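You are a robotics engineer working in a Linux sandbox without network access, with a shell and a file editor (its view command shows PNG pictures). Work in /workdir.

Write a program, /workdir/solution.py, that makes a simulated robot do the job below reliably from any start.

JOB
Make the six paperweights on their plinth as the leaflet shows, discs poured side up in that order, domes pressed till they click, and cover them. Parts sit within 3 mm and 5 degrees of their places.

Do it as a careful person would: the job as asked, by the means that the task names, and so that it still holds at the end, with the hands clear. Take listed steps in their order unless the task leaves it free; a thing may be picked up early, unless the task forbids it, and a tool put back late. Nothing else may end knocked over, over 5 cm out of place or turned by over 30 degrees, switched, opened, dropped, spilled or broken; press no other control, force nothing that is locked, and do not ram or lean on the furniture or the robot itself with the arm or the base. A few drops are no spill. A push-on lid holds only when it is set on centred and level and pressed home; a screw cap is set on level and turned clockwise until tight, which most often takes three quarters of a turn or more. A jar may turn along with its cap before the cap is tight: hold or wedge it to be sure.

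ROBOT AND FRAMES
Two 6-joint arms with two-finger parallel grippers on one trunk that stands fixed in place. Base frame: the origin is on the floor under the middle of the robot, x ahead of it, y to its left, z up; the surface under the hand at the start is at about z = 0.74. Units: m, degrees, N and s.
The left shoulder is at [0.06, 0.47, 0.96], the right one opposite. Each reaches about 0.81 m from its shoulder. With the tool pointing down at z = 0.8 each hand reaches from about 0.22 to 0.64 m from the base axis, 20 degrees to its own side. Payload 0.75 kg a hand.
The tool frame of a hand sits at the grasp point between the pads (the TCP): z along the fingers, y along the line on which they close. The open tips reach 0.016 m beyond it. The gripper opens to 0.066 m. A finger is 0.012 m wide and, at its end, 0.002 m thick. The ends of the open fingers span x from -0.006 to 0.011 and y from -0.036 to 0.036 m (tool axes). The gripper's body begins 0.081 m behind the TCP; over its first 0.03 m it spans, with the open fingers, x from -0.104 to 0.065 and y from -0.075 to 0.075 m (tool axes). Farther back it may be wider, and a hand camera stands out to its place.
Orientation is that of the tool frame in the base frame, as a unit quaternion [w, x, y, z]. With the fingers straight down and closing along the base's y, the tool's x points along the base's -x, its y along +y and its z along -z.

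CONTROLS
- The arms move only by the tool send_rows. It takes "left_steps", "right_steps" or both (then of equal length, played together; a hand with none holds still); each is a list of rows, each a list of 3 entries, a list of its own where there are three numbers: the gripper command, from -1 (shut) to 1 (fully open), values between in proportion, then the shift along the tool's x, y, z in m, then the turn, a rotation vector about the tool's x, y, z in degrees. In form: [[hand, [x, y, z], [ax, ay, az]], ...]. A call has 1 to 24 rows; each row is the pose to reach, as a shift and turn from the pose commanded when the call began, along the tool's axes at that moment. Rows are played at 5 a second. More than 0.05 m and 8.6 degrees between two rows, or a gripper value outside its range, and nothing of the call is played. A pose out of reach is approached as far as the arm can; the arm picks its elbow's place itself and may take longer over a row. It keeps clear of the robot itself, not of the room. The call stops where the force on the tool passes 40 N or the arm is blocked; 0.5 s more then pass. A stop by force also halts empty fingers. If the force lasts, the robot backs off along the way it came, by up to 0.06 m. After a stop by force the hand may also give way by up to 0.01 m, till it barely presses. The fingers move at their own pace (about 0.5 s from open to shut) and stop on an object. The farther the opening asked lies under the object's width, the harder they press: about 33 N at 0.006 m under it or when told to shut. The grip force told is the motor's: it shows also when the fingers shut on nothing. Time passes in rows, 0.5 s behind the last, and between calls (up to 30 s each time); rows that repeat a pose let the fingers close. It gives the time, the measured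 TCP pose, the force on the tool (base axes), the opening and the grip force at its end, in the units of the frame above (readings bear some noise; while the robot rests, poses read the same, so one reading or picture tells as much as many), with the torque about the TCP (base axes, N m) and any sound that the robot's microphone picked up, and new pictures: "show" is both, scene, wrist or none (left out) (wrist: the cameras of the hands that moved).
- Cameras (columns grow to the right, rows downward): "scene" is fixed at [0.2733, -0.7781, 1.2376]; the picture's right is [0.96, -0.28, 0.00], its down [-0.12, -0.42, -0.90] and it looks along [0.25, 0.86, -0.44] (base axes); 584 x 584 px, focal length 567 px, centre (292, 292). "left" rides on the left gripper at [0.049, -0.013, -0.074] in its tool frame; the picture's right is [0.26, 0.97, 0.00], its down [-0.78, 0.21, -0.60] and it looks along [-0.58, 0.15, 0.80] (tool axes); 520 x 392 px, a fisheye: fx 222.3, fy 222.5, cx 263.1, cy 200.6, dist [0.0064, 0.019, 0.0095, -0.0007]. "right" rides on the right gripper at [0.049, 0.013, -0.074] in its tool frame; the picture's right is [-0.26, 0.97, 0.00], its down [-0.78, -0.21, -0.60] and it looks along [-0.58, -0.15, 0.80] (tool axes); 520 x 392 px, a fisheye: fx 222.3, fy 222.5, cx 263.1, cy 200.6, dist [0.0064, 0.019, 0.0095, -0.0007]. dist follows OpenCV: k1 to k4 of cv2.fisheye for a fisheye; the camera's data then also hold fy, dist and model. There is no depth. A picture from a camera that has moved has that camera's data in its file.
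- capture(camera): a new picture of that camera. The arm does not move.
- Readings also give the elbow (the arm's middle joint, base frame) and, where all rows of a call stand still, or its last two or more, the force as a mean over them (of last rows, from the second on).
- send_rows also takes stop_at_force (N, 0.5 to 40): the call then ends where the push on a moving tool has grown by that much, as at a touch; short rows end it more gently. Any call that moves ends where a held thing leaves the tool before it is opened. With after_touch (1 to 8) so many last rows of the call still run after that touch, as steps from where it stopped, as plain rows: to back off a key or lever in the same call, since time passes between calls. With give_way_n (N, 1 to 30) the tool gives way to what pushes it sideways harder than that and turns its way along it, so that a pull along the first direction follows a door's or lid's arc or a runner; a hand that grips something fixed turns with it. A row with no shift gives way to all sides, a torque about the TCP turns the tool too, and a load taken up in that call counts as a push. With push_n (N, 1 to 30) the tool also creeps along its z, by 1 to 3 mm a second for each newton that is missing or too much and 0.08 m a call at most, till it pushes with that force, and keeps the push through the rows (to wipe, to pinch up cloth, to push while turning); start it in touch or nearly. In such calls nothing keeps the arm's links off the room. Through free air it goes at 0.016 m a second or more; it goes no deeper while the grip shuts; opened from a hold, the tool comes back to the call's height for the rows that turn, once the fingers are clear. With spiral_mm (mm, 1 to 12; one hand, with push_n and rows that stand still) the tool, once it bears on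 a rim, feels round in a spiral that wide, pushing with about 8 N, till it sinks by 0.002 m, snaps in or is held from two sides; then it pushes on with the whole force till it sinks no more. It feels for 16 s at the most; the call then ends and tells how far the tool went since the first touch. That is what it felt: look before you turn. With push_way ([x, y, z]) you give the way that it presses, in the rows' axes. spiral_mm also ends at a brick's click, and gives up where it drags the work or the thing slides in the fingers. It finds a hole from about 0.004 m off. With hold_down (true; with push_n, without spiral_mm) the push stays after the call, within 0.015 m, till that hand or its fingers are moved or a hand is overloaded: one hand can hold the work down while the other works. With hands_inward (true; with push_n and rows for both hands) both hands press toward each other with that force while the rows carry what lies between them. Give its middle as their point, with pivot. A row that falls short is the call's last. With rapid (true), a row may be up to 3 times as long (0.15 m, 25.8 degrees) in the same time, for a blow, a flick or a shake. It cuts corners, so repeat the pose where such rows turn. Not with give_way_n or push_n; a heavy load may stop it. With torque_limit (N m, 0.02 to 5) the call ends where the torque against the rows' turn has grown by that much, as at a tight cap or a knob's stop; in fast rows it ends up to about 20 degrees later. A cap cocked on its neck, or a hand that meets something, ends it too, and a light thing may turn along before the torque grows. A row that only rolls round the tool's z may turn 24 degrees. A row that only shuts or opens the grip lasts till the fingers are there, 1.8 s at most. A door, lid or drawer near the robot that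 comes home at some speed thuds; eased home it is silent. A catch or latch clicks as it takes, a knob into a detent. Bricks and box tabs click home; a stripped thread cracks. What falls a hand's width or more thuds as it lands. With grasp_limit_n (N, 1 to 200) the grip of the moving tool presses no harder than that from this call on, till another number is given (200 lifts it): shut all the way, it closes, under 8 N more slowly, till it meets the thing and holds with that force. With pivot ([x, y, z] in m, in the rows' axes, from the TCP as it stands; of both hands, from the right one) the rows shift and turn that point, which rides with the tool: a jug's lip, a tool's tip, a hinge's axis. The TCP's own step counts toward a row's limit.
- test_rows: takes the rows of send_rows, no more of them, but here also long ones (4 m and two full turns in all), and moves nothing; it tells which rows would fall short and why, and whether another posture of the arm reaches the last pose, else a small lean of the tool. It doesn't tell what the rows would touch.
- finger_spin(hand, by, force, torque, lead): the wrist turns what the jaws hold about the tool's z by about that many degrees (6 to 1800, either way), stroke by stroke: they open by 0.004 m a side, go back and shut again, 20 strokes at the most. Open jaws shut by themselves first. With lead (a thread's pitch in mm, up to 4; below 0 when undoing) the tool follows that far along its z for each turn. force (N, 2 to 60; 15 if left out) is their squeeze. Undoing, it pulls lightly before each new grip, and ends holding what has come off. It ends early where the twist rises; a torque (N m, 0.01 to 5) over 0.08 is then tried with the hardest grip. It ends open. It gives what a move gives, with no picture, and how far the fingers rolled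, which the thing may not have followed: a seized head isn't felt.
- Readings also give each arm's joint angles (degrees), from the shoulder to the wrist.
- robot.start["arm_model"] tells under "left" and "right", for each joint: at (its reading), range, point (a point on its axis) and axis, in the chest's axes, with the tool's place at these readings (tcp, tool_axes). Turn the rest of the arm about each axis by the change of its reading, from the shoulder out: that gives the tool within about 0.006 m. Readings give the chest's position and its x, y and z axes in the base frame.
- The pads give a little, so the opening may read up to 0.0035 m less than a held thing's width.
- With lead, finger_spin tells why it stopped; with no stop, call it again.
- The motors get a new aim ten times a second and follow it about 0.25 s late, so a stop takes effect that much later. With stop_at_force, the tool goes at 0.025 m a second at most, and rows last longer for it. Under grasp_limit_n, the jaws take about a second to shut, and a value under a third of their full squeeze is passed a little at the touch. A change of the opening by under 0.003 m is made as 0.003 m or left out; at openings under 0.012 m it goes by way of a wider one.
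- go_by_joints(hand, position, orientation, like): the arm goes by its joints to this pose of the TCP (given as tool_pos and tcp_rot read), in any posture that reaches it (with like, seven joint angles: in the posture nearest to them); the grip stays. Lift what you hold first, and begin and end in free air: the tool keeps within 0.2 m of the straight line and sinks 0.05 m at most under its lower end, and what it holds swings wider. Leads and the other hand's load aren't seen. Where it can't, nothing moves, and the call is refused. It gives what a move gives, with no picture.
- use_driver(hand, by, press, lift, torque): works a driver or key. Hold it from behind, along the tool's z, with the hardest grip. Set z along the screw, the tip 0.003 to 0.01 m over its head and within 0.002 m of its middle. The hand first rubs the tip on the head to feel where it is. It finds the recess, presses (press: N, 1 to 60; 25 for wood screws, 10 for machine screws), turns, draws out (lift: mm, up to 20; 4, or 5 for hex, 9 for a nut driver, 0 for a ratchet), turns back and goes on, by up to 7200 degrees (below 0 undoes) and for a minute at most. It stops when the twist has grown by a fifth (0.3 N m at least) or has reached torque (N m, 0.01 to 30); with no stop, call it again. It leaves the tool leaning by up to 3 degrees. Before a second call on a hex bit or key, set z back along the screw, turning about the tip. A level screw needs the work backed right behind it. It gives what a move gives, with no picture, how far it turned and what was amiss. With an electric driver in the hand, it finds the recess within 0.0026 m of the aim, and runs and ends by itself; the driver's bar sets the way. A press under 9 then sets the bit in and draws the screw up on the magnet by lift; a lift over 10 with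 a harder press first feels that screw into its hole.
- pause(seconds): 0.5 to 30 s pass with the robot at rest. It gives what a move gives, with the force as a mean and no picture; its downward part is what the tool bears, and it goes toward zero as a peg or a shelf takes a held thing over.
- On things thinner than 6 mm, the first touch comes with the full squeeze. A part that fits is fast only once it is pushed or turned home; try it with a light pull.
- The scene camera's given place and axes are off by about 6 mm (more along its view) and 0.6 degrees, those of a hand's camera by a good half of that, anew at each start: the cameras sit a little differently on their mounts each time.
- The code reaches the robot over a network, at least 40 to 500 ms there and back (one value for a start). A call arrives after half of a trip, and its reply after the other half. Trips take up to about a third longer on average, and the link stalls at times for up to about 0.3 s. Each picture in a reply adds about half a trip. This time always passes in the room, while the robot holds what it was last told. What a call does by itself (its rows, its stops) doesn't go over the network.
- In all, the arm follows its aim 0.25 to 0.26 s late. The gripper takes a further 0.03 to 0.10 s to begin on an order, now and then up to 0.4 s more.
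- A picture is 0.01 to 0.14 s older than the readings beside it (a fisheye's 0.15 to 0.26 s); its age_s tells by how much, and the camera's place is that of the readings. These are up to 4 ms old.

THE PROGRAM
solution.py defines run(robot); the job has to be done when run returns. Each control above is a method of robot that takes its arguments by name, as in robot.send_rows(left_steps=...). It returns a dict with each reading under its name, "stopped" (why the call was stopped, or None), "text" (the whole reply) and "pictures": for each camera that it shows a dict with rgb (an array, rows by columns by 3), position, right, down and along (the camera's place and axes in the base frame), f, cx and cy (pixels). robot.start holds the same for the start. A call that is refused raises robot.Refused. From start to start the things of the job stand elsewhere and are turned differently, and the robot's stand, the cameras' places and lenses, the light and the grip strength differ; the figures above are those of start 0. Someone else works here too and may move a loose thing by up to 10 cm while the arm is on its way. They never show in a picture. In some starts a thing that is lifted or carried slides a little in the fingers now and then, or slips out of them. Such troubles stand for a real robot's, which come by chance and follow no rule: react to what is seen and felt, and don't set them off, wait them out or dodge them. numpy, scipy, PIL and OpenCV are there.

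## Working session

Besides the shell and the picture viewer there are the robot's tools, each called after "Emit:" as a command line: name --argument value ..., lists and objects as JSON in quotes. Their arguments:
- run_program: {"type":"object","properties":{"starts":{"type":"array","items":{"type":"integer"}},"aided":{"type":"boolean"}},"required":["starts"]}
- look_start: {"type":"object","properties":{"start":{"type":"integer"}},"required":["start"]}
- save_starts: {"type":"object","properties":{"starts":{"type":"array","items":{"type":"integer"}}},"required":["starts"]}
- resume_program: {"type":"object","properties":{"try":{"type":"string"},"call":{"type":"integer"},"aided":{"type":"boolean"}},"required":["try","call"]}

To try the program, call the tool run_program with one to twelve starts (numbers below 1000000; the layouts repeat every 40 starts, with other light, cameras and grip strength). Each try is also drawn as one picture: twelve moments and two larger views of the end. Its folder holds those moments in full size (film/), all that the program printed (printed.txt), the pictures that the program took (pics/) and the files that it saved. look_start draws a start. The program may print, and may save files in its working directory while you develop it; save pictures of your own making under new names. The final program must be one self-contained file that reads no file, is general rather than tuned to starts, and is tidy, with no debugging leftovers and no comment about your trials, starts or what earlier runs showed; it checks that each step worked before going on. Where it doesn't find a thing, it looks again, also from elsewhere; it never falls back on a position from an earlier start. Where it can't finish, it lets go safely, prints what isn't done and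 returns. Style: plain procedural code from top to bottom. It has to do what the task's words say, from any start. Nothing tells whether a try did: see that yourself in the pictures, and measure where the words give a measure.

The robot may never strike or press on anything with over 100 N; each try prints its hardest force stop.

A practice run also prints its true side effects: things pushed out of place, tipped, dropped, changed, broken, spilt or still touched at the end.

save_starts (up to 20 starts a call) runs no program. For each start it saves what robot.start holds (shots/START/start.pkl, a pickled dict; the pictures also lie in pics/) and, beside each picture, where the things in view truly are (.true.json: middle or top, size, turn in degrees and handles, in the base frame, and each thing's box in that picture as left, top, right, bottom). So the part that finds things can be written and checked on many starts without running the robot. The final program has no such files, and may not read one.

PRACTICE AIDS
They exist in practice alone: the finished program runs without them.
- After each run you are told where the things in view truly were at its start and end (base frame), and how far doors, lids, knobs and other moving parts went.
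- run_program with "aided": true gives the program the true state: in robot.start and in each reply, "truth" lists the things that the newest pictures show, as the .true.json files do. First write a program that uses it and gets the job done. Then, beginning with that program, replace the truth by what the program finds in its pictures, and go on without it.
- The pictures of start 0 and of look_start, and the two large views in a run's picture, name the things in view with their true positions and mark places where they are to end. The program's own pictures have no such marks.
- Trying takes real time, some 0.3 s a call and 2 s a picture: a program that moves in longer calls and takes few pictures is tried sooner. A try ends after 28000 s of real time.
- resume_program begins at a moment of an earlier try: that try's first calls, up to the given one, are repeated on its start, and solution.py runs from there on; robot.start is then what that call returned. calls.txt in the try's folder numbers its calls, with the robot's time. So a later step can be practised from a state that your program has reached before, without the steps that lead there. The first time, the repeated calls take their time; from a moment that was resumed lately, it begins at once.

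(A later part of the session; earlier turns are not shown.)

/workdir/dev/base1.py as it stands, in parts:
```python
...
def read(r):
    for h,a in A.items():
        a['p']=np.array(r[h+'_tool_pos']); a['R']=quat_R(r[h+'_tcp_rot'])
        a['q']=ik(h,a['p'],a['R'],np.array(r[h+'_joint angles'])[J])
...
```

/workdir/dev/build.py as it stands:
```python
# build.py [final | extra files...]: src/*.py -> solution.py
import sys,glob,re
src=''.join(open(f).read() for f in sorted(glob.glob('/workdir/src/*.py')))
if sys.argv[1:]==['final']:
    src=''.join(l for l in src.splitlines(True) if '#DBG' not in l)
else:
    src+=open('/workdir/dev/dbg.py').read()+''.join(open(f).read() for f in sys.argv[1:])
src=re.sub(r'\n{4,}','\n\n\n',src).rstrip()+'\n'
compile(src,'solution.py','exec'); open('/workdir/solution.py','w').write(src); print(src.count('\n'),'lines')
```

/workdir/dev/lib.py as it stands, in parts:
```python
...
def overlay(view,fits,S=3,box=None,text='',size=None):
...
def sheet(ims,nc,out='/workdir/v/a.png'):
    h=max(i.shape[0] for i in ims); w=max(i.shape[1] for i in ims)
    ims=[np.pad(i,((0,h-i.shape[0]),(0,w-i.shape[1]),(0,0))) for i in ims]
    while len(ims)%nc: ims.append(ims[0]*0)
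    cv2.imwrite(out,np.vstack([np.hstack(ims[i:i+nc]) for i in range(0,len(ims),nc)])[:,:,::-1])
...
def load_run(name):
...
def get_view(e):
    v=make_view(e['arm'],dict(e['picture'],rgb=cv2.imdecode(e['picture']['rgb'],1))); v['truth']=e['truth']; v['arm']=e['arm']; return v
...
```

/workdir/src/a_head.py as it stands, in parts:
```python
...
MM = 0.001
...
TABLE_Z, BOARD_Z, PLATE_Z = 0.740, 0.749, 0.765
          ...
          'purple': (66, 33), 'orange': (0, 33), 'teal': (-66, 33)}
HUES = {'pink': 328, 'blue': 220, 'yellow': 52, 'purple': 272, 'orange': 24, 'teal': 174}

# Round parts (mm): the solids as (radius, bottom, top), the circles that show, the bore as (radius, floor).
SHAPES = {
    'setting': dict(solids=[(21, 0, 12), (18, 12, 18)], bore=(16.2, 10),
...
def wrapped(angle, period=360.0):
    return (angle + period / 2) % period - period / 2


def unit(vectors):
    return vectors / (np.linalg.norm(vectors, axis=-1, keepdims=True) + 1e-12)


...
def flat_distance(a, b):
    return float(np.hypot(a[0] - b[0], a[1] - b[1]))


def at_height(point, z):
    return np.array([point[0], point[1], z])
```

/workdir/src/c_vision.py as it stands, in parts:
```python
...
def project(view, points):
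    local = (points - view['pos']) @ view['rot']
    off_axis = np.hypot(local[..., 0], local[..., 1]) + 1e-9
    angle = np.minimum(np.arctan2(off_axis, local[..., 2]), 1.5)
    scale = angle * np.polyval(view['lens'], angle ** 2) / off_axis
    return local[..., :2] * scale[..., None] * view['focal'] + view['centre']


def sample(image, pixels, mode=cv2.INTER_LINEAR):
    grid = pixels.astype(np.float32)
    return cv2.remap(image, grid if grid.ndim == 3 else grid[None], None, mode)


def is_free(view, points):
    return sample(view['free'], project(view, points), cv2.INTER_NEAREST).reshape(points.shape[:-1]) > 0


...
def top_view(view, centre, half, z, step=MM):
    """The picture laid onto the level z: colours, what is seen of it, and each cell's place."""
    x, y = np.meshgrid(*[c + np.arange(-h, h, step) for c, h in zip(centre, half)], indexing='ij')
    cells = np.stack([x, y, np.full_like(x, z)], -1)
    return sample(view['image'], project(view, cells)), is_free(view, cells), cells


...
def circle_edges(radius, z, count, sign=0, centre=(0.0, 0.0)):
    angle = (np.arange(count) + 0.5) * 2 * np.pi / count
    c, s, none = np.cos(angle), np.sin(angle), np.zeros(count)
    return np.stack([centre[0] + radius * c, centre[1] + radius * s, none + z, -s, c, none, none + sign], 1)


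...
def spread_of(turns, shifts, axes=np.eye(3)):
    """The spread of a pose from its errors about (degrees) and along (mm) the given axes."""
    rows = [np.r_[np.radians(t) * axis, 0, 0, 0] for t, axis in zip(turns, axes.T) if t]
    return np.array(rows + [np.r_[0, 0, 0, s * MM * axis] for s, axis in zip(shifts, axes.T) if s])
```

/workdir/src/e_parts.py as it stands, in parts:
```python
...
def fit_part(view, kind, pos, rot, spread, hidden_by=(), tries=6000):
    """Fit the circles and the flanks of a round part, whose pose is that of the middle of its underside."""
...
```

View /workdir/v/a.png

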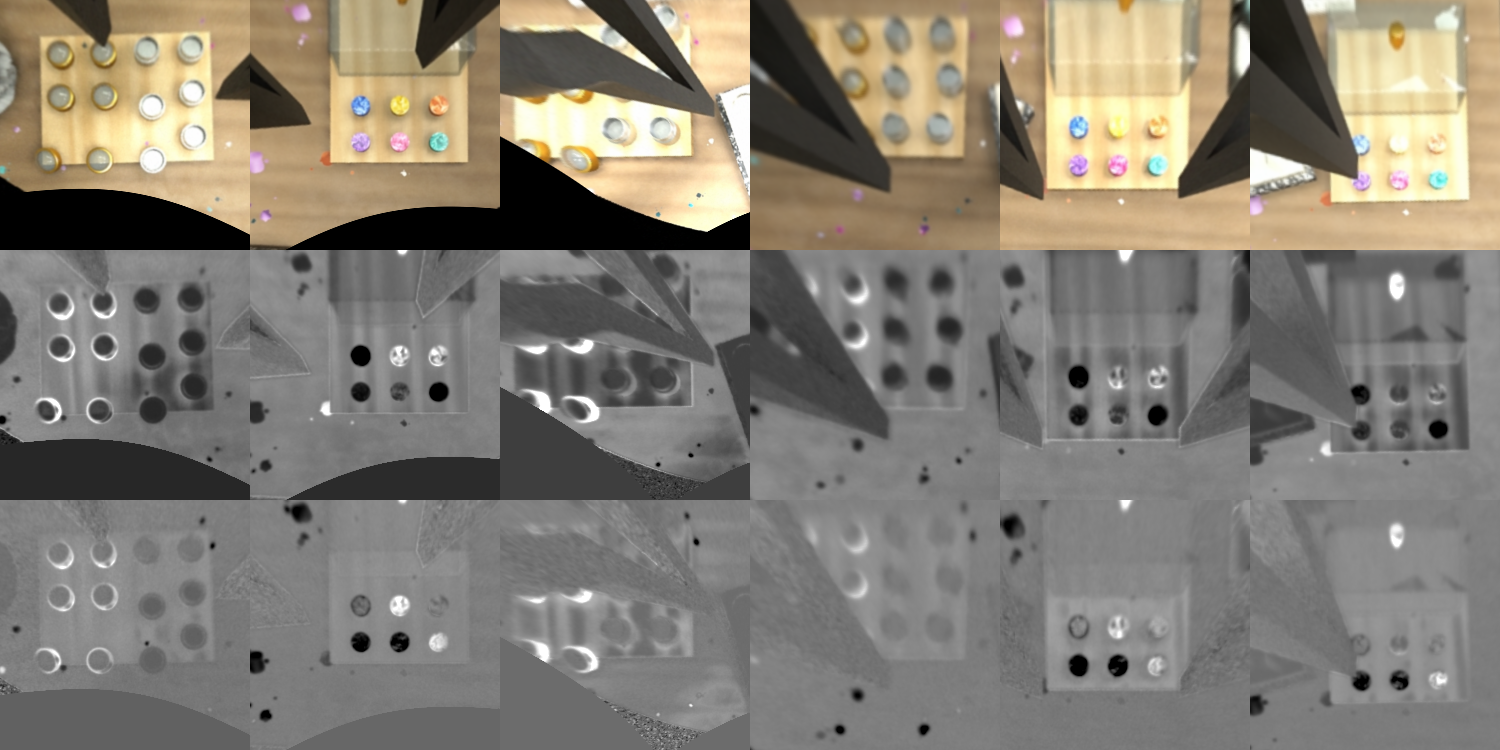

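```bash
cd /workdir
cat >> src/e_parts.py <<'E'

def colours_at(view, fit, radius, z, near_side=False):
    """The colours on a circle of a fitted part, as far as they are in view."""
    ring = circle_edges(radius * MM, z * MM, 36)[:, :3] @ fit['rot'].T
    keep = is_free(view, ring + fit['pos'])
    if near_side:
        keep &= unit(at_height(view['pos'] - fit['pos'], 0)) @ ring.T > 0.3 * radius * MM
    return sample(view['image'], project(view, ring + fit['pos']))[0][keep]


def warmth(colours):
    """About 0 for steel, 0.4 for wood and 1 for brass."""
    return np.log((colours[..., 0] + 8) / (colours[..., 2] + 8))


def name_part(view, kind, fit):
    """What a fitted round thing is, by its colours: a setting, a dome, a disc's colour, or None."""
    if kind == 'disc':
        colours = np.vstack([colours_at(view, fit, r, 7) for r in (5, 9, 12.5)] + [colours_at(view, fit, 15, 4.5, True)])
        if len(colours) < 40:
            return None
        hue, saturation, _ = cv2.cvtColor(np.clip(colours[None], 0, 255) / 255, cv2.COLOR_RGB2HSV)[0].T
        vivid = saturation >= np.percentile(saturation, 70)
        mean = (saturation * np.exp(1j * np.radians(hue)))[vivid].mean()
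        fit['tone'] = (np.degrees(np.angle(mean)) % 360, abs(mean))  #DBG
        return min(HUES, key=lambda c: abs(wrapped(np.degrees(np.angle(mean)) - HUES[c]))) if abs(mean) > 0.2 else None
    ring = np.vstack([colours_at(view, fit, 20, 11.5), colours_at(view, fit, 21.3, 8, True)])
    middle = np.vstack([colours_at(view, fit, r, 15) for r in (7, 13)])
    if min(len(ring), len(middle)) < 16:
        return None
    fit['tone'] = (np.percentile(warmth(ring), 70), np.median(warmth(middle)))  #DBG
    if np.percentile(warmth(ring), 70) > 0.68:
        return 'dome'
    return 'setting' if np.median(warmth(middle)) < 0.27 else None


def round_spots(view, centre, half, kind):
    """The places in an area about which edges run in circles of a part's size, the clearest first."""
    step, (inner, outer, z) = 1.25 * MM, {'disc': (14, 16.5, 0.762)}.get(kind, (15.5, 22, 0.762))
    colours, seen, cells = top_view(view, centre, half, z, step)
    colours = cv2.GaussianBlur(colours, (0, 0), 0.8)
    slope = cv2.Sobel(colours, -1, 0, 1) / 8 + 1j * cv2.Sobel(colours, -1, 1, 0) / 8
    doubled = (slope ** 2).mean(2) / ((np.abs(slope) ** 2).mean(2) + 6) * seen
    grid = np.add.outer(np.arange(-20, 21), 1j * np.arange(-20, 21)) * step / MM
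    ring = (np.abs(grid) >= inner) & (np.abs(grid) <= outer)
    kernel = ring * np.exp(2j * np.angle(grid)) / ring.sum()
    score = sum(cv2.filter2D(np.float32(part(doubled)), -1, np.float32(part(kernel))) for part in (np.real, np.imag))
    peaks = (score == ndimage.maximum_filter(score, 25)) & (score > 0.22)
    order = np.argsort(-score[peaks])[:24]
    return [at_height(cell, 0.756 if kind == 'disc' else BOARD_Z) for cell in cells[peaks][order]]


def measure_part(view, kind, pos, shift, tries=6000):
    """Fit a part that lies about a place, level if that explains the picture, or else tilted."""
    along = unit(pos - view['pos'])
    place = np.vstack([spread_of([0, 0, 0], [shift, shift, 0]), np.r_[0, 0, 0, along / abs(along[2]) * 3 * MM]])
    level = fit_part(view, kind, pos, np.eye(3), np.vstack([spread_of([1, 1, 0], [0, 0, 0]), place]), tries=tries)
    tilted = fit_part(view, kind, pos, np.eye(3), np.vstack([spread_of([12, 12, 0], [0, 0, 0]), place]), tries=2 * tries)
    return tilted if tilted['quality'] > level['quality'] + 0.05 else level


def tilt_of(rot):
    return float(np.degrees(np.arccos(np.clip(rot[2, 2], -1, 1))))


def find_parts(view, centre, half, discs):
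    """The discs, or else the settings and domes, that a picture shows in an area."""
    found = []
    for pos in round_spots(view, centre, half, 'disc' if discs else 'setting'):
        kind = 'disc' if discs else name_part(view, 'setting', dict(pos=pos, rot=np.eye(3))) or 'setting'
        fit = measure_part(view, kind, pos, 2.5, tries=3000)
        fit.update(kind=kind, name=name_part(view, kind, fit))
        DBG.setdefault('cands', []).append(fit)  #DBG
        if fit['name'] and (discs or fit['name'] == kind) and fit['quality'] > 0.42 and fit['count'] > 40:
            found.append(fit)
    return found

E
python3 - <<'E'
def sub(f,a,b):
    s=open(f).read(); assert a in s,(f,a); open(f,'w').write(s.replace(a,b))
sub('/workdir/src/a_head.py',"\n# Round parts","HUES = {'pink': 328, 'blue': 220, 'yellow': 52, 'purple': 272, 'orange': 24, 'teal': 174}\n\n# Round parts")
E
cat >> dev/lib.py <<'E'
DBG={}
def sub(f,a,b):
    f='/workdir/src/'+f if not f.startswith('/') else f
    f=glob.glob(f+'*')[0]; s=open(f).read(); assert a in s,(f,a); open(f,'w').write(s.replace(a,b))
E
cat > dev/t3.py <<'E'
exec(open('/workdir/dev/lib.py').read())
V,K=load_run('011_start3'); S=[k['n'] for k in K if k['tag']=='survey']
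ims=[]
for n in (S[0],S[2]):
    v=get_view(V[n]); left=v['arm']['name']=='left'; DBG['cands']=[]; t=time.time()
    F=find_parts(v,(0.57,0.3 if left else -0.26),(0.26,0.28),not left); print(time.time()-t)
    for f in DBG['cands']:
        t=min(v['truth'],key=lambda t:flat_distance(t['centre'],f['pos']))
        print(f['kind'],f['name'],(f['pos']*1e3).round(),'q %.2f'%f['quality'],f['count'],'tilt %.0f'%tilt_of(f['rot']),np.array(f.get('tone',0)),'|',t['name'][:12],round(flat_distance(t['centre'],f['pos'])*1e3),t['tilt'])
    ims.append(overlay(v,F,2.4,(100,10,410,220)))
sheet(ims,2)
E
python3 dev/t3.py
```

```text
1.7251441478729248
setting dome [615. 384. 747.] q 0.51 196 tilt 0 [0.95 0.14] | glass dome 96 20
dome dome [688. 387. 744.] q 0.54 116 tilt 0 [0.97 0.17] | metal settin 164 0
dome dome [620. 314. 743.] q 0.59 114 tilt 1 [0.85 0.11] | metal settin 98 0
setting setting [513. 234. 747.] q 0.44 202 tilt 0 [0.1 0. ] | metal settin 15 0
setting dome [514. 322. 753.] q 0.50 203 tilt 20 [0.84 0.14] | glass dome 17 0
setting setting [515. 396. 749.] q 0.33 199 tilt 0 [0.47 0.18] | glass dome 6 20
setting setting [551. 169. 747.] q 0.45 202 tilt 0 [0.18 0.  ] | metal settin 17 0
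setting setting [599. 236. 746.] q 0.46 205 tilt 1 [0.17 0.  ] | metal settin 19 0
setting setting [695. 172. 744.] q 0.51 195 tilt 0 [0.28 0.03] | metal settin 20 0
setting setting [623. 170. 745.] q 0.50 196 tilt 0 [0.21 0.01] | metal settin 19 0
setting setting [690. 244. 747.] q 0.49 194 tilt 2 [0.25 0.04] | metal settin 22 0
dome dome [682. 313. 748.] q 0.46 95 tilt 0 [0.84 0.14] | metal settin 90 0
setting setting [609. 471. 750.] q 0.28 192 tilt 0 [0.47 0.04] | glass dome 118 20
setting setting [558. 216. 748.] q 0.22 207 tilt 0 [0.28 0.15] | metal settin 41 0
setting setting [660. 460. 749.] q 0.30 194 tilt 0 [0.48 0.08] | glass dome 155 20
setting None [650. 219. 748.] q 0.23 196 tilt 0 [0.45 0.4 ] | metal settin 46 0
setting None [691. 431. 748.] q 0.22 194 tilt 0 [0.51 0.51] | glass dome 175 20
setting setting [594. 520. 751.] q 0.29 192 tilt 0 [0.07 0.06] | glass dome 146 20
setting None [552. 313. 750.] q 0.20 207 tilt 1 [0.52 0.36] | glass dome 34 0
setting setting [743. 533. 751.] q 0.23 190 tilt 0 [0.1  0.05] | glass dome 263 20
setting setting [828.  22. 751.] q 0.43 175 tilt 35 [0.11 0.18] | metal settin 184 0
setting setting [812. 268. 749.] q 0.26 191 tilt 0 [0.22 0.12] | metal settin 123 0
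setting setting [582. 161. 750.] q 0.26 191 tilt 0 [0.33 0.24] | metal settin 30 0
setting None [520. 361. 749.] q 0.23 207 tilt 1 [0.52 0.46] | glass dome 33 20
0.7345623970031738
disc blue [ 600. -228.  754.] q 0.75 72 tilt 1 [217.27   0.55] | blue poured  5 0
disc yellow [ 599. -291.  755.] q 0.66 71 tilt 1 [49.6   0.67] | yellow poure 5 0
disc teal [ 542. -353.  753.] q 0.73 72 tilt 0 [170.01   0.44] | teal poured  4 0
disc pink [ 542. -291.  754.] q 0.63 70 tilt 1 [337.49   0.34] | pink poured  4 0
disc purple [ 541. -228.  754.] q 0.72 71 tilt 8 [272.7    0.32] | purple poure 5 0
disc pink [ 747. -135.  755.] q 0.40 72 tilt 0 [338.28   0.22] | clear cover 162 0
disc orange [ 600. -353.  754.] q 0.67 72 tilt 0 [25.08  0.65] | orange poure 5 0
disc purple [508. -57. 756.] q 0.43 71 tilt 0 [297.14   0.25] | purple poure 179 0
disc yellow [ 801. -298.  754.] q 0.48 72 tilt 1 [41.53  0.77] | clear cover 78 0
disc teal [448. -33. 755.] q 0.40 71 tilt 0 [185.19   0.54] | slate plinth 157 0
disc orange [ 781. -298.  756.] q 0.37 72 tilt 0 [37.23  0.86] | clear cover 58 0
disc None [ 828. -144.  757.] q 0.44 73 tilt 19 [44.59  0.14] | clear cover 183 0
disc yellow [ 736. -511.  755.] q 0.45 72 tilt 9 [45.05  0.21] | orange poure 206 0
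disc orange [ 631. -235.  755.] q 0.29 72 tilt 0 [37.84  0.42] | blue poured  33 0
disc yellow [ 631. -203.  755.] q 0.29 71 tilt 0 [39.87  0.37] | blue poured  45 0
disc None [ 692. -482.  756.] q 0.41 72 tilt 0 [65.03  0.1 ] | orange poure 157 0
disc yellow [ 664. -201.  756.] q 0.41 72 tilt 0 [42.04  0.34] | blue poured  73 0
disc yellow [ 631. -383.  756.] q 0.28 72 tilt 0 [38.24  0.37] | orange poure 43 0
disc yellow [ 630. -291.  757.] q 0.31 72 tilt 0 [40.11  0.38] | yellow poure 32 0
disc yellow [ 661. -470.  755.] q 0.35 72 tilt 0 [38.68  0.3 ] | orange poure 129 0
disc None [817.   6. 757.] q 0.34 73 tilt 8 [41.01  0.17] | metal settin 189 0
disc None [ 732. -471.  757.] q 0.53 72 tilt 15 [69.19  0.12] | orange poure 176 0
disc orange [ 524. -384.  756.] q 0.27 71 tilt 0 [37.54  0.38] | teal poured  31 0
disc yellow [ 665. -369.  757.] q 0.28 65 tilt 0 [41.13  0.37] | orange poure 68 0
```

View /workdir/v/a.png

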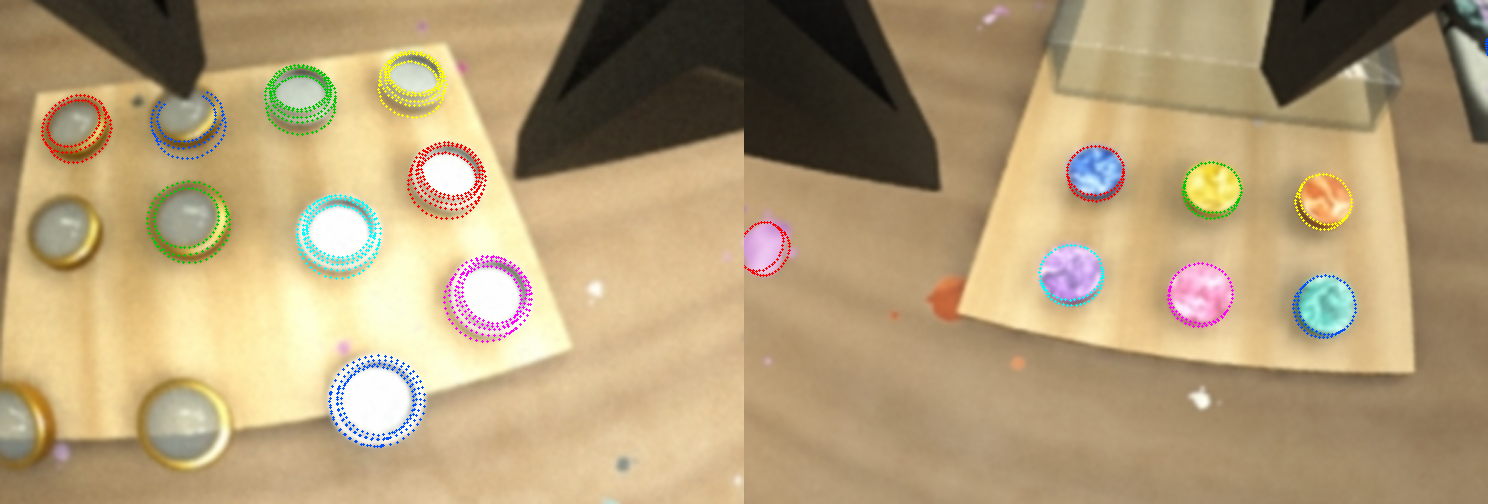

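```bash
cd /workdir && wc -l src/*.py dev/*.py
```

```text
   90 src/a_head.py
   85 src/b_kin.py
  146 src/c_vision.py
  108 src/d_plinth.py
  107 src/e_parts.py
  118 src/f_motion.py
  130 src/g_plinth_steps.py
    9 dev/an1.py
   20 dev/an2.py
    7 dev/an3.py
   11 dev/an4.py
   56 dev/base0.py
   75 dev/base1.py
    9 dev/build.py
   10 dev/crop.py
   24 dev/dbg.py
   10 dev/exp10.py
   11 dev/exp9.py
   58 dev/fing.py
   33 dev/geo.py
   17 dev/lay.py
   40 dev/lib.py
   11 dev/mont.py
   38 dev/plcal.py
   68 dev/plfit.py
   64 dev/shape.py
   20 dev/t1.py
   13 dev/t2.py
   11 dev/t3.py
 1399 total
```

```bash
cd /workdir && cat src/a_head.py src/b_kin.py src/c_vision.py
```

```text
"""Make six paperweights on their plinth, as the leaflet shows, and cover them.

The plinth is drawn to where both hands reach it upright, and serves as the gauge on which each arm
finds the errors of its joints. Every part is measured in the hand's camera before it is taken, again
in the hand over its place, and once more after it is let go. Lengths are in m, angles in degrees.
"""
import cv2
import numpy as np
from scipy import ndimage
from scipy.optimize import least_squares
from scipy.spatial.transform import Rotation

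MM = 0.001
UP = np.array([0.0, 0.0, 1.0])
TABLE_Z, BOARD_Z, PLATE_Z = 0.740, 0.749, 0.765
TIP = 16 * MM                                    # how far the fingertips reach beyond the TCP
FULL_OPENING = 66 * MM
PAD_X = 3 * MM                                   # the middle of the fingertips along the tool's x
# A finger in the tool's axes (mm), y counted from its pad: four corners about the tip, then the knuckle.
FINGER_OUTLINE = np.array([[-12.1, 2.4, -14], [-1.2, -0.6, 16], [8.9, -0.2, 16], [13.8, 16.2, -14],
                           [26, 25, -25], [32, 60, -35], [-10, 90, -75], [-40, 6, -70]])

PLATE_HALF = np.array([98.0, 65.0]) * MM         # the cream plate that holds the recesses
PLINTH_HALF = np.array([108.0, 75.0]) * MM
RECESS_RADIUS, RECESS_DEPTH = 22.1 * MM, 3.5 * MM
# The leaflet's view from above, in the plinth's axes (x to the right, y to the back), in working order.
PLACES = {'pink': (66, -33), 'blue': (0, -33), 'yellow': (-66, -33),
          'purple': (66, 33), 'orange': (0, 33), 'teal': (-66, 33)}
HUES = {'pink': 328, 'blue': 220, 'yellow': 52, 'purple': 272, 'orange': 24, 'teal': 174}

# Round parts (mm): the solids as (radius, bottom, top), the circles that show, the bore as (radius, floor).
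SHAPES = {
    'setting': dict(solids=[(21, 0, 12), (18, 12, 18)], bore=(16.2, 10),
                    circles=[(21, 0), (21, 12), (18, 12), (18, 18), (16.2, 18), (16.2, 10)]),
    'dome': dict(solids=[(21.75, 0, 11)], circles=[(21.75, 0), (21.75, 11), (17.6, 11.4)]),
    'disc': dict(solids=[(15, 0, 7)], circles=[(15, 0), (15, 7)]),
}

JOINTS = [0, 1, 3, 4, 5, 6]                      # waist, shoulder, elbow, forearm roll, wrist pitch, wrist roll
UPPER_ARM, FOREARM, WRIST = 0.306, 0.300, 0.200
SHOULDER_STOP = 80.0                             # the upper arm's largest angle from the vertical
SAG = np.array([0.0, 0.62, -0.25, 0.1, 0.33, 0.0])          # where a joint rests, from its aim
FRICTION = np.array([0.19, 0.85, 0.36, 0.3, 0.22, 0.27])    # how far a moving joint trails that
STIFFNESS = np.array([38.0, 265.0, 227.0, 18.0, 37.0, 15.0])  # N m per radian


class Failed(Exception):
    """A step that could not be done."""


# ---------------------------------------------------------------- geometry

def turn(vector):
    """The rotation matrix of a rotation vector in radians."""
    return cv2.Rodrigues(np.asarray(vector, float))[0]


def turn_of(matrix):
    return Rotation.from_matrix(matrix).as_rotvec()


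def yawed(angle):
    return turn(UP * np.radians(angle))


def yaw_of(matrix):
    return np.degrees(np.arctan2(matrix[1, 0], matrix[0, 0]))


def wrapped(angle, period=360.0):
    return (angle + period / 2) % period - period / 2


def unit(vectors):
    return vectors / (np.linalg.norm(vectors, axis=-1, keepdims=True) + 1e-12)


def squared_up(columns):
    """The rotation matrix nearest to three roughly orthogonal axes."""
    u, _, vt = np.linalg.svd(np.array(columns, float).T)
    return u @ vt


def flat_distance(a, b):
    return float(np.hypot(a[0] - b[0], a[1] - b[1]))


def at_height(point, z):
    return np.array([point[0], point[1], z])


# ---------------------------------------------------------------- the arms' geometry

def make_arm(start, name):
    model = start['arm_model'][name]
    arm = dict(name=name, axis=unit(np.array(model['axis'], float))[JOINTS], point=np.array(model['point'])[JOINTS],
               zero=np.array(model['at'], float)[JOINTS], tcp=np.array(model['tcp']),
               tcp_axes=squared_up(model['tool_axes']), chest=np.array(start['chest position']),
               errors=np.zeros(6), sag=SAG.copy(), load=np.zeros(6), grip=1.0, sightings=[])
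    arm['base'] = arm['chest'] + arm['point'][0]
    read_arm(arm, start)
    arm['aim'] = arm['joints'].copy()
    picture = start['pictures'][name]
    pos, rot = tool_pose(arm)
    arm['eye'] = rot.T @ (picture['position'] - pos)
    arm['eye_axes'] = rot.T @ squared_up([picture['right'], picture['down'], picture['along']])
    return arm


def chain(arm, joints):
    """The tool's position and rotation at these joint angles, and its motion per degree of each."""
    rot, pos, axes, points = np.eye(3), arm['chest'], [], []
    for axis, point, angle in zip(arm['axis'], arm['point'], joints - arm['zero']):
        axes.append(rot @ axis)
        points.append(rot @ point + pos)
        step = turn(axis * np.radians(angle))
        pos = pos + rot @ (point - step @ point)
        rot = rot @ step
    pos = pos + rot @ arm['tcp']
    return pos, rot @ arm['tcp_axes'], np.radians(np.hstack([np.cross(axes, pos - np.array(points)), axes]).T)


def solve_joints(arm, pos, rot, joints):
    """The joint angles near the given ones that put the tool at this pose."""
    for _ in range(40):
        now, axes, jacobian = chain(arm, joints)
        miss = np.r_[pos - now, turn_of(rot @ axes.T)]
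        if np.abs(miss).max() < 2e-6:
            break
        step = np.linalg.lstsq(jacobian, miss, rcond=None)[0]
        joints = joints + step / max(1.0, np.abs(step).max() / 15)
    return joints


def read_arm(arm, reply):
    name = arm['name']
    rot = Rotation.from_quat(np.roll(reply[name + '_tcp_rot'], -1)).as_matrix()
    arm['joints'] = solve_joints(arm, np.array(reply[name + '_tool_pos']), rot,
                                 np.array(reply[name + '_joint angles'])[JOINTS])
    arm['opening'] = reply[name + '_opening']


def tool_pose(arm):
    """Where the tool truly is, as far as the errors of the joints are known."""
    return chain(arm, arm['joints'] + arm['errors'])[:2]


def bearing(arm, point):
    return np.degrees(np.arctan2(point[1] - arm['base'][1], point[0] - arm['base'][0]))


def pointing_down(arm, point, roll=0.0, lean=0.0):
    """The tool's rotation over a point: the camera toward the shoulder, then rolled, then leaning outward."""
    return yawed(bearing(arm, point)) @ turn([0, -np.radians(lean), 0]) @ yawed(roll) @ np.diag([-1.0, 1.0, -1.0])


def attitude(arm, point, rot):
    """The roll and the lean for which pointing_down comes nearest to a rotation."""
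    local = yawed(-bearing(arm, point)) @ rot @ np.diag([-1.0, 1.0, -1.0])
    return yaw_of(local), np.degrees(np.arcsin(-local[0, 2]))


def can_reach(arm, pos, rot):
    """Whether the wrist lies within the reach of the upper arm and forearm, with the shoulder short of its stop."""
    wrist = pos - WRIST * rot[:, 2] - arm['chest'] - arm['point'][1]
    span = np.linalg.norm(wrist)
    if span > 0.99 * (UPPER_ARM + FOREARM):
        return False
    bend = np.arccos((UPPER_ARM ** 2 + span ** 2 - FOREARM ** 2) / (2 * UPPER_ARM * span))
    return np.degrees(np.arccos(wrist[2] / span) - bend) - arm['errors'][1] < SHOULDER_STOP


def least_lean(arm, point, roll=0.0):
    return next((lean for lean in range(50) if can_reach(arm, point, pointing_down(arm, point, roll, lean))), 50)


# ---------------------------------------------------------------- pictures

def make_view(arm, picture):
    """A picture with the best known place of its camera."""
    pos, rot = tool_pose(arm)
    view = dict(image=cv2.GaussianBlur(picture['rgb'].astype(np.float32), (0, 0), 0.6),
                focal=np.array([picture['f'], picture['fy']]), centre=np.array([picture['cx'], picture['cy']]),
                lens=np.r_[picture['dist'][::-1], 1.0], joints=arm['joints'].copy(), opening=arm['opening'],
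                tool_pos=pos, tool_rot=rot, pos=pos + rot @ arm['eye'], rot=rot @ arm['eye_axes'])
    view['free'] = free_pixels(view)
    view['glare'] = cv2.erode((view['image'].min(2) > 238).astype(np.uint8), np.ones((3, 3), np.uint8))
    return view


def project(view, points):
    local = (points - view['pos']) @ view['rot']
    off_axis = np.hypot(local[..., 0], local[..., 1]) + 1e-9
    angle = np.minimum(np.arctan2(off_axis, local[..., 2]), 1.5)
    scale = angle * np.polyval(view['lens'], angle ** 2) / off_axis
    return local[..., :2] * scale[..., None] * view['focal'] + view['centre']


def sample(image, pixels, mode=cv2.INTER_LINEAR):
    grid = pixels.astype(np.float32)
    return cv2.remap(image, grid if grid.ndim == 3 else grid[None], None, mode)


def is_free(view, points):
    return sample(view['free'], project(view, points), cv2.INTER_NEAREST).reshape(points.shape[:-1]) > 0


def free_pixels(view):
    """The mask of the pixels that show the room: within the lens's circle and past the fingers."""
    free = np.zeros(view['image'].shape[:2], np.uint8)
    cv2.circle(free, tuple(int(c) for c in view['centre']), 240, 1, -1)
    free[:4] = free[-4:] = 0
    for side in (-1, 1):
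        corners = (FINGER_OUTLINE * MM + [0, view['opening'] / 2, 0]) * [1, side, 1]
        outline = np.concatenate([np.linspace(a, b, 8) for a, b in zip(corners, np.roll(corners, -1, 0))])
        pixels = project(view, outline @ view['tool_rot'].T + view['tool_pos']).round().astype(np.int32)
        cv2.fillPoly(free, [pixels], 0)
        cv2.polylines(free, [pixels], True, 0, 7)
    return free


def top_view(view, centre, half, z, step=MM):
    """The picture laid onto the level z: colours, what is seen of it, and each cell's place."""
    x, y = np.meshgrid(*[c + np.arange(-h, h, step) for c, h in zip(centre, half)], indexing='ij')
    cells = np.stack([x, y, np.full_like(x, z)], -1)
    return sample(view['image'], project(view, cells)), is_free(view, cells), cells


# An edge model has a row for each point: its place, the edge's direction, and 1 if the picture is
# brighter to the left of that direction as seen from above, -1 if darker, 0 if it may be either.

def line_edges(a, b, count, sign=0):
    a, b = np.asarray(a, float), np.asarray(b, float)
    points = a + (np.arange(count)[:, None] + 0.5) / count * (b - a)
    return np.c_[points, np.tile(unit(b - a), (count, 1)), np.full(count, sign)]


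def circle_edges(radius, z, count, sign=0, centre=(0.0, 0.0)):
    angle = (np.arange(count) + 0.5) * 2 * np.pi / count
    c, s, none = np.cos(angle), np.sin(angle), np.zeros(count)
    return np.stack([centre[0] + radius * c, centre[1] + radius * s, none + z, -s, c, none, none + sign], 1)


def box_edges(half, z, counts, sign=0):
    corners = [np.r_[half * way, z] for way in ((-1, -1), (1, -1), (1, 1), (-1, 1))]
    return np.vstack([line_edges(corners[i], corners[(i + 1) % 4], counts[i % 2], sign) for i in range(4)])


def edge_evidence(view, image, points, tangents, signs, reach, faint):
    """For each point, how much the picture looks like its edge at each quarter pixel across it."""
    pixels = project(view, points)
    along = unit(project(view, points + tangents * 0.1 * MM) - pixels)
    across = np.stack([along[:, 1], -along[:, 0]], 1)
    steps = np.arange(-4 * reach - 3, 4 * reach + 4) / 4
    grid = pixels[:, None] + steps[:, None] * across[:, None]
    strip = sum(sample(image, grid + k * along[:, None], cv2.INTER_CUBIC) for k in (-1, 0, 1)) / 3
    slope = (strip[:, 6:] - strip[:, :-6]).reshape(len(points), len(steps) - 6, -1) / 1.5
    slope = np.where(signs[:, None] == 0, np.sqrt((slope ** 2).mean(2)), np.maximum(0, slope.mean(2) * signs[:, None]))
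    crest = ndimage.maximum_filter1d(slope, 13, axis=1) + 1e-6
    evidence = slope / (slope + faint) * (slope / crest) ** 3
    evidence[:, [0, -1]] = 0
    return pixels, across, evidence


def best_shift(evidence, gain, start, tries):
    """The change of the parameters, in standard deviations, that lays the most points on edges."""
    random = np.random.default_rng(0)
    weights, axes = np.linalg.eigh(gain.T @ gain / len(gain))
    rows = np.arange(len(gain)) * evidence.shape[1]
    middle, last = evidence.shape[1] // 2, evidence.shape[1] - 1
    best = np.zeros((1, gain.shape[1]))
    for stride, blur in ((middle / 10, 1.0), (1.5, 0.7), (0.8, 0.4), (0.4, 0.25), (0.2, 0.25), (0.07, 0.25)):
        table = ndimage.gaussian_filter1d(evidence, 4 * blur, axis=1).ravel()
        width = 1 / np.sqrt(np.maximum(weights, 0) / stride ** 2 + 1 / min(1.2, stride) ** 2)
        count = tries if len(best) == 1 else tries // 4
        trial = best[np.arange(count) % len(best)] + random.standard_normal((count, len(width))) * width @ axes.T
        trial = np.vstack([best, trial])
        index = np.clip(trial @ (4 * gain.T) + (middle + 0.5), 0, last).astype(np.int32)
        score = 0.5 * table[index + rows].sum(1) - 0.5 * ((trial + start) ** 2).sum(1)
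        best = trial[np.argsort(-score)[:30]]
    return best[0]


def fit_edges(view, model, pos, rot, spread, image=None, faint=4.0, tries=4000, masked=True):
    """Move an edge model till it lies on the picture's edges.

    model(pos, rot) gives the edges that can be seen at that pose. The rows of spread are the ways in
    which the pose may be off (turn and shift, base axes), each by one standard deviation.
    Gives the pose, how well its edges show (0 to 1), and how many of its points were in view.
    """
    image = view['image'] if image is None else image
    state = np.zeros(len(spread))
    found = dict(pos=pos, rot=rot, quality=0.0, count=0)
    for most in (40, 6, 3):
        edges = model(found['pos'], found['rot'])
        arms, tangents = edges[:, :3] @ found['rot'].T, edges[:, 3:6] @ found['rot'].T
        keep = is_free(view, arms + found['pos']) if masked and len(edges) else np.ones(len(edges), bool)
        if keep.sum() < 12:
            return dict(found, quality=0.0, count=0)
        points, arms = arms[keep] + found['pos'], arms[keep]
        moves = np.cross(spread[:, None, :3], arms) + spread[:, None, 3:]
        slides = (project(view, points + 0.01 * moves) - project(view, points)) * 100
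        reach = int(np.clip(2.5 * np.sqrt((slides ** 2).sum((0, 2)).mean()) + 2, 3, most))
        pixels, across, evidence = edge_evidence(view, image, points, tangents[keep], edges[keep, 6], reach, faint)
        gain = (slides * across).sum(2).T
        shift = best_shift(evidence, gain, state, tries if most > 6 else min(tries, 2400))
        state = state + shift
        index = np.clip(4 * (gain @ shift + reach) + 0.5, 0, 8 * reach).astype(int)
        change = state @ spread
        telling = sample(view['glare'], pixels + across * (gain @ shift)[:, None], cv2.INTER_NEAREST)[0] == 0
        found = dict(pos=pos + change[3:], rot=turn(change[:3]) @ rot, count=int(telling.sum()),
                     quality=float(evidence[np.arange(len(points)), index] @ telling / max(telling.sum(), 1)))
    found['edges'] = edges[keep]  #DBG
    return found


def spread_of(turns, shifts, axes=np.eye(3)):
    """The spread of a pose from its errors about (degrees) and along (mm) the given axes."""
    rows = [np.r_[np.radians(t) * axis, 0, 0, 0] for t, axis in zip(turns, axes.T) if t]
    return np.array(rows + [np.r_[0, 0, 0, s * MM * axis] for s, axis in zip(shifts, axes.T) if s])
```

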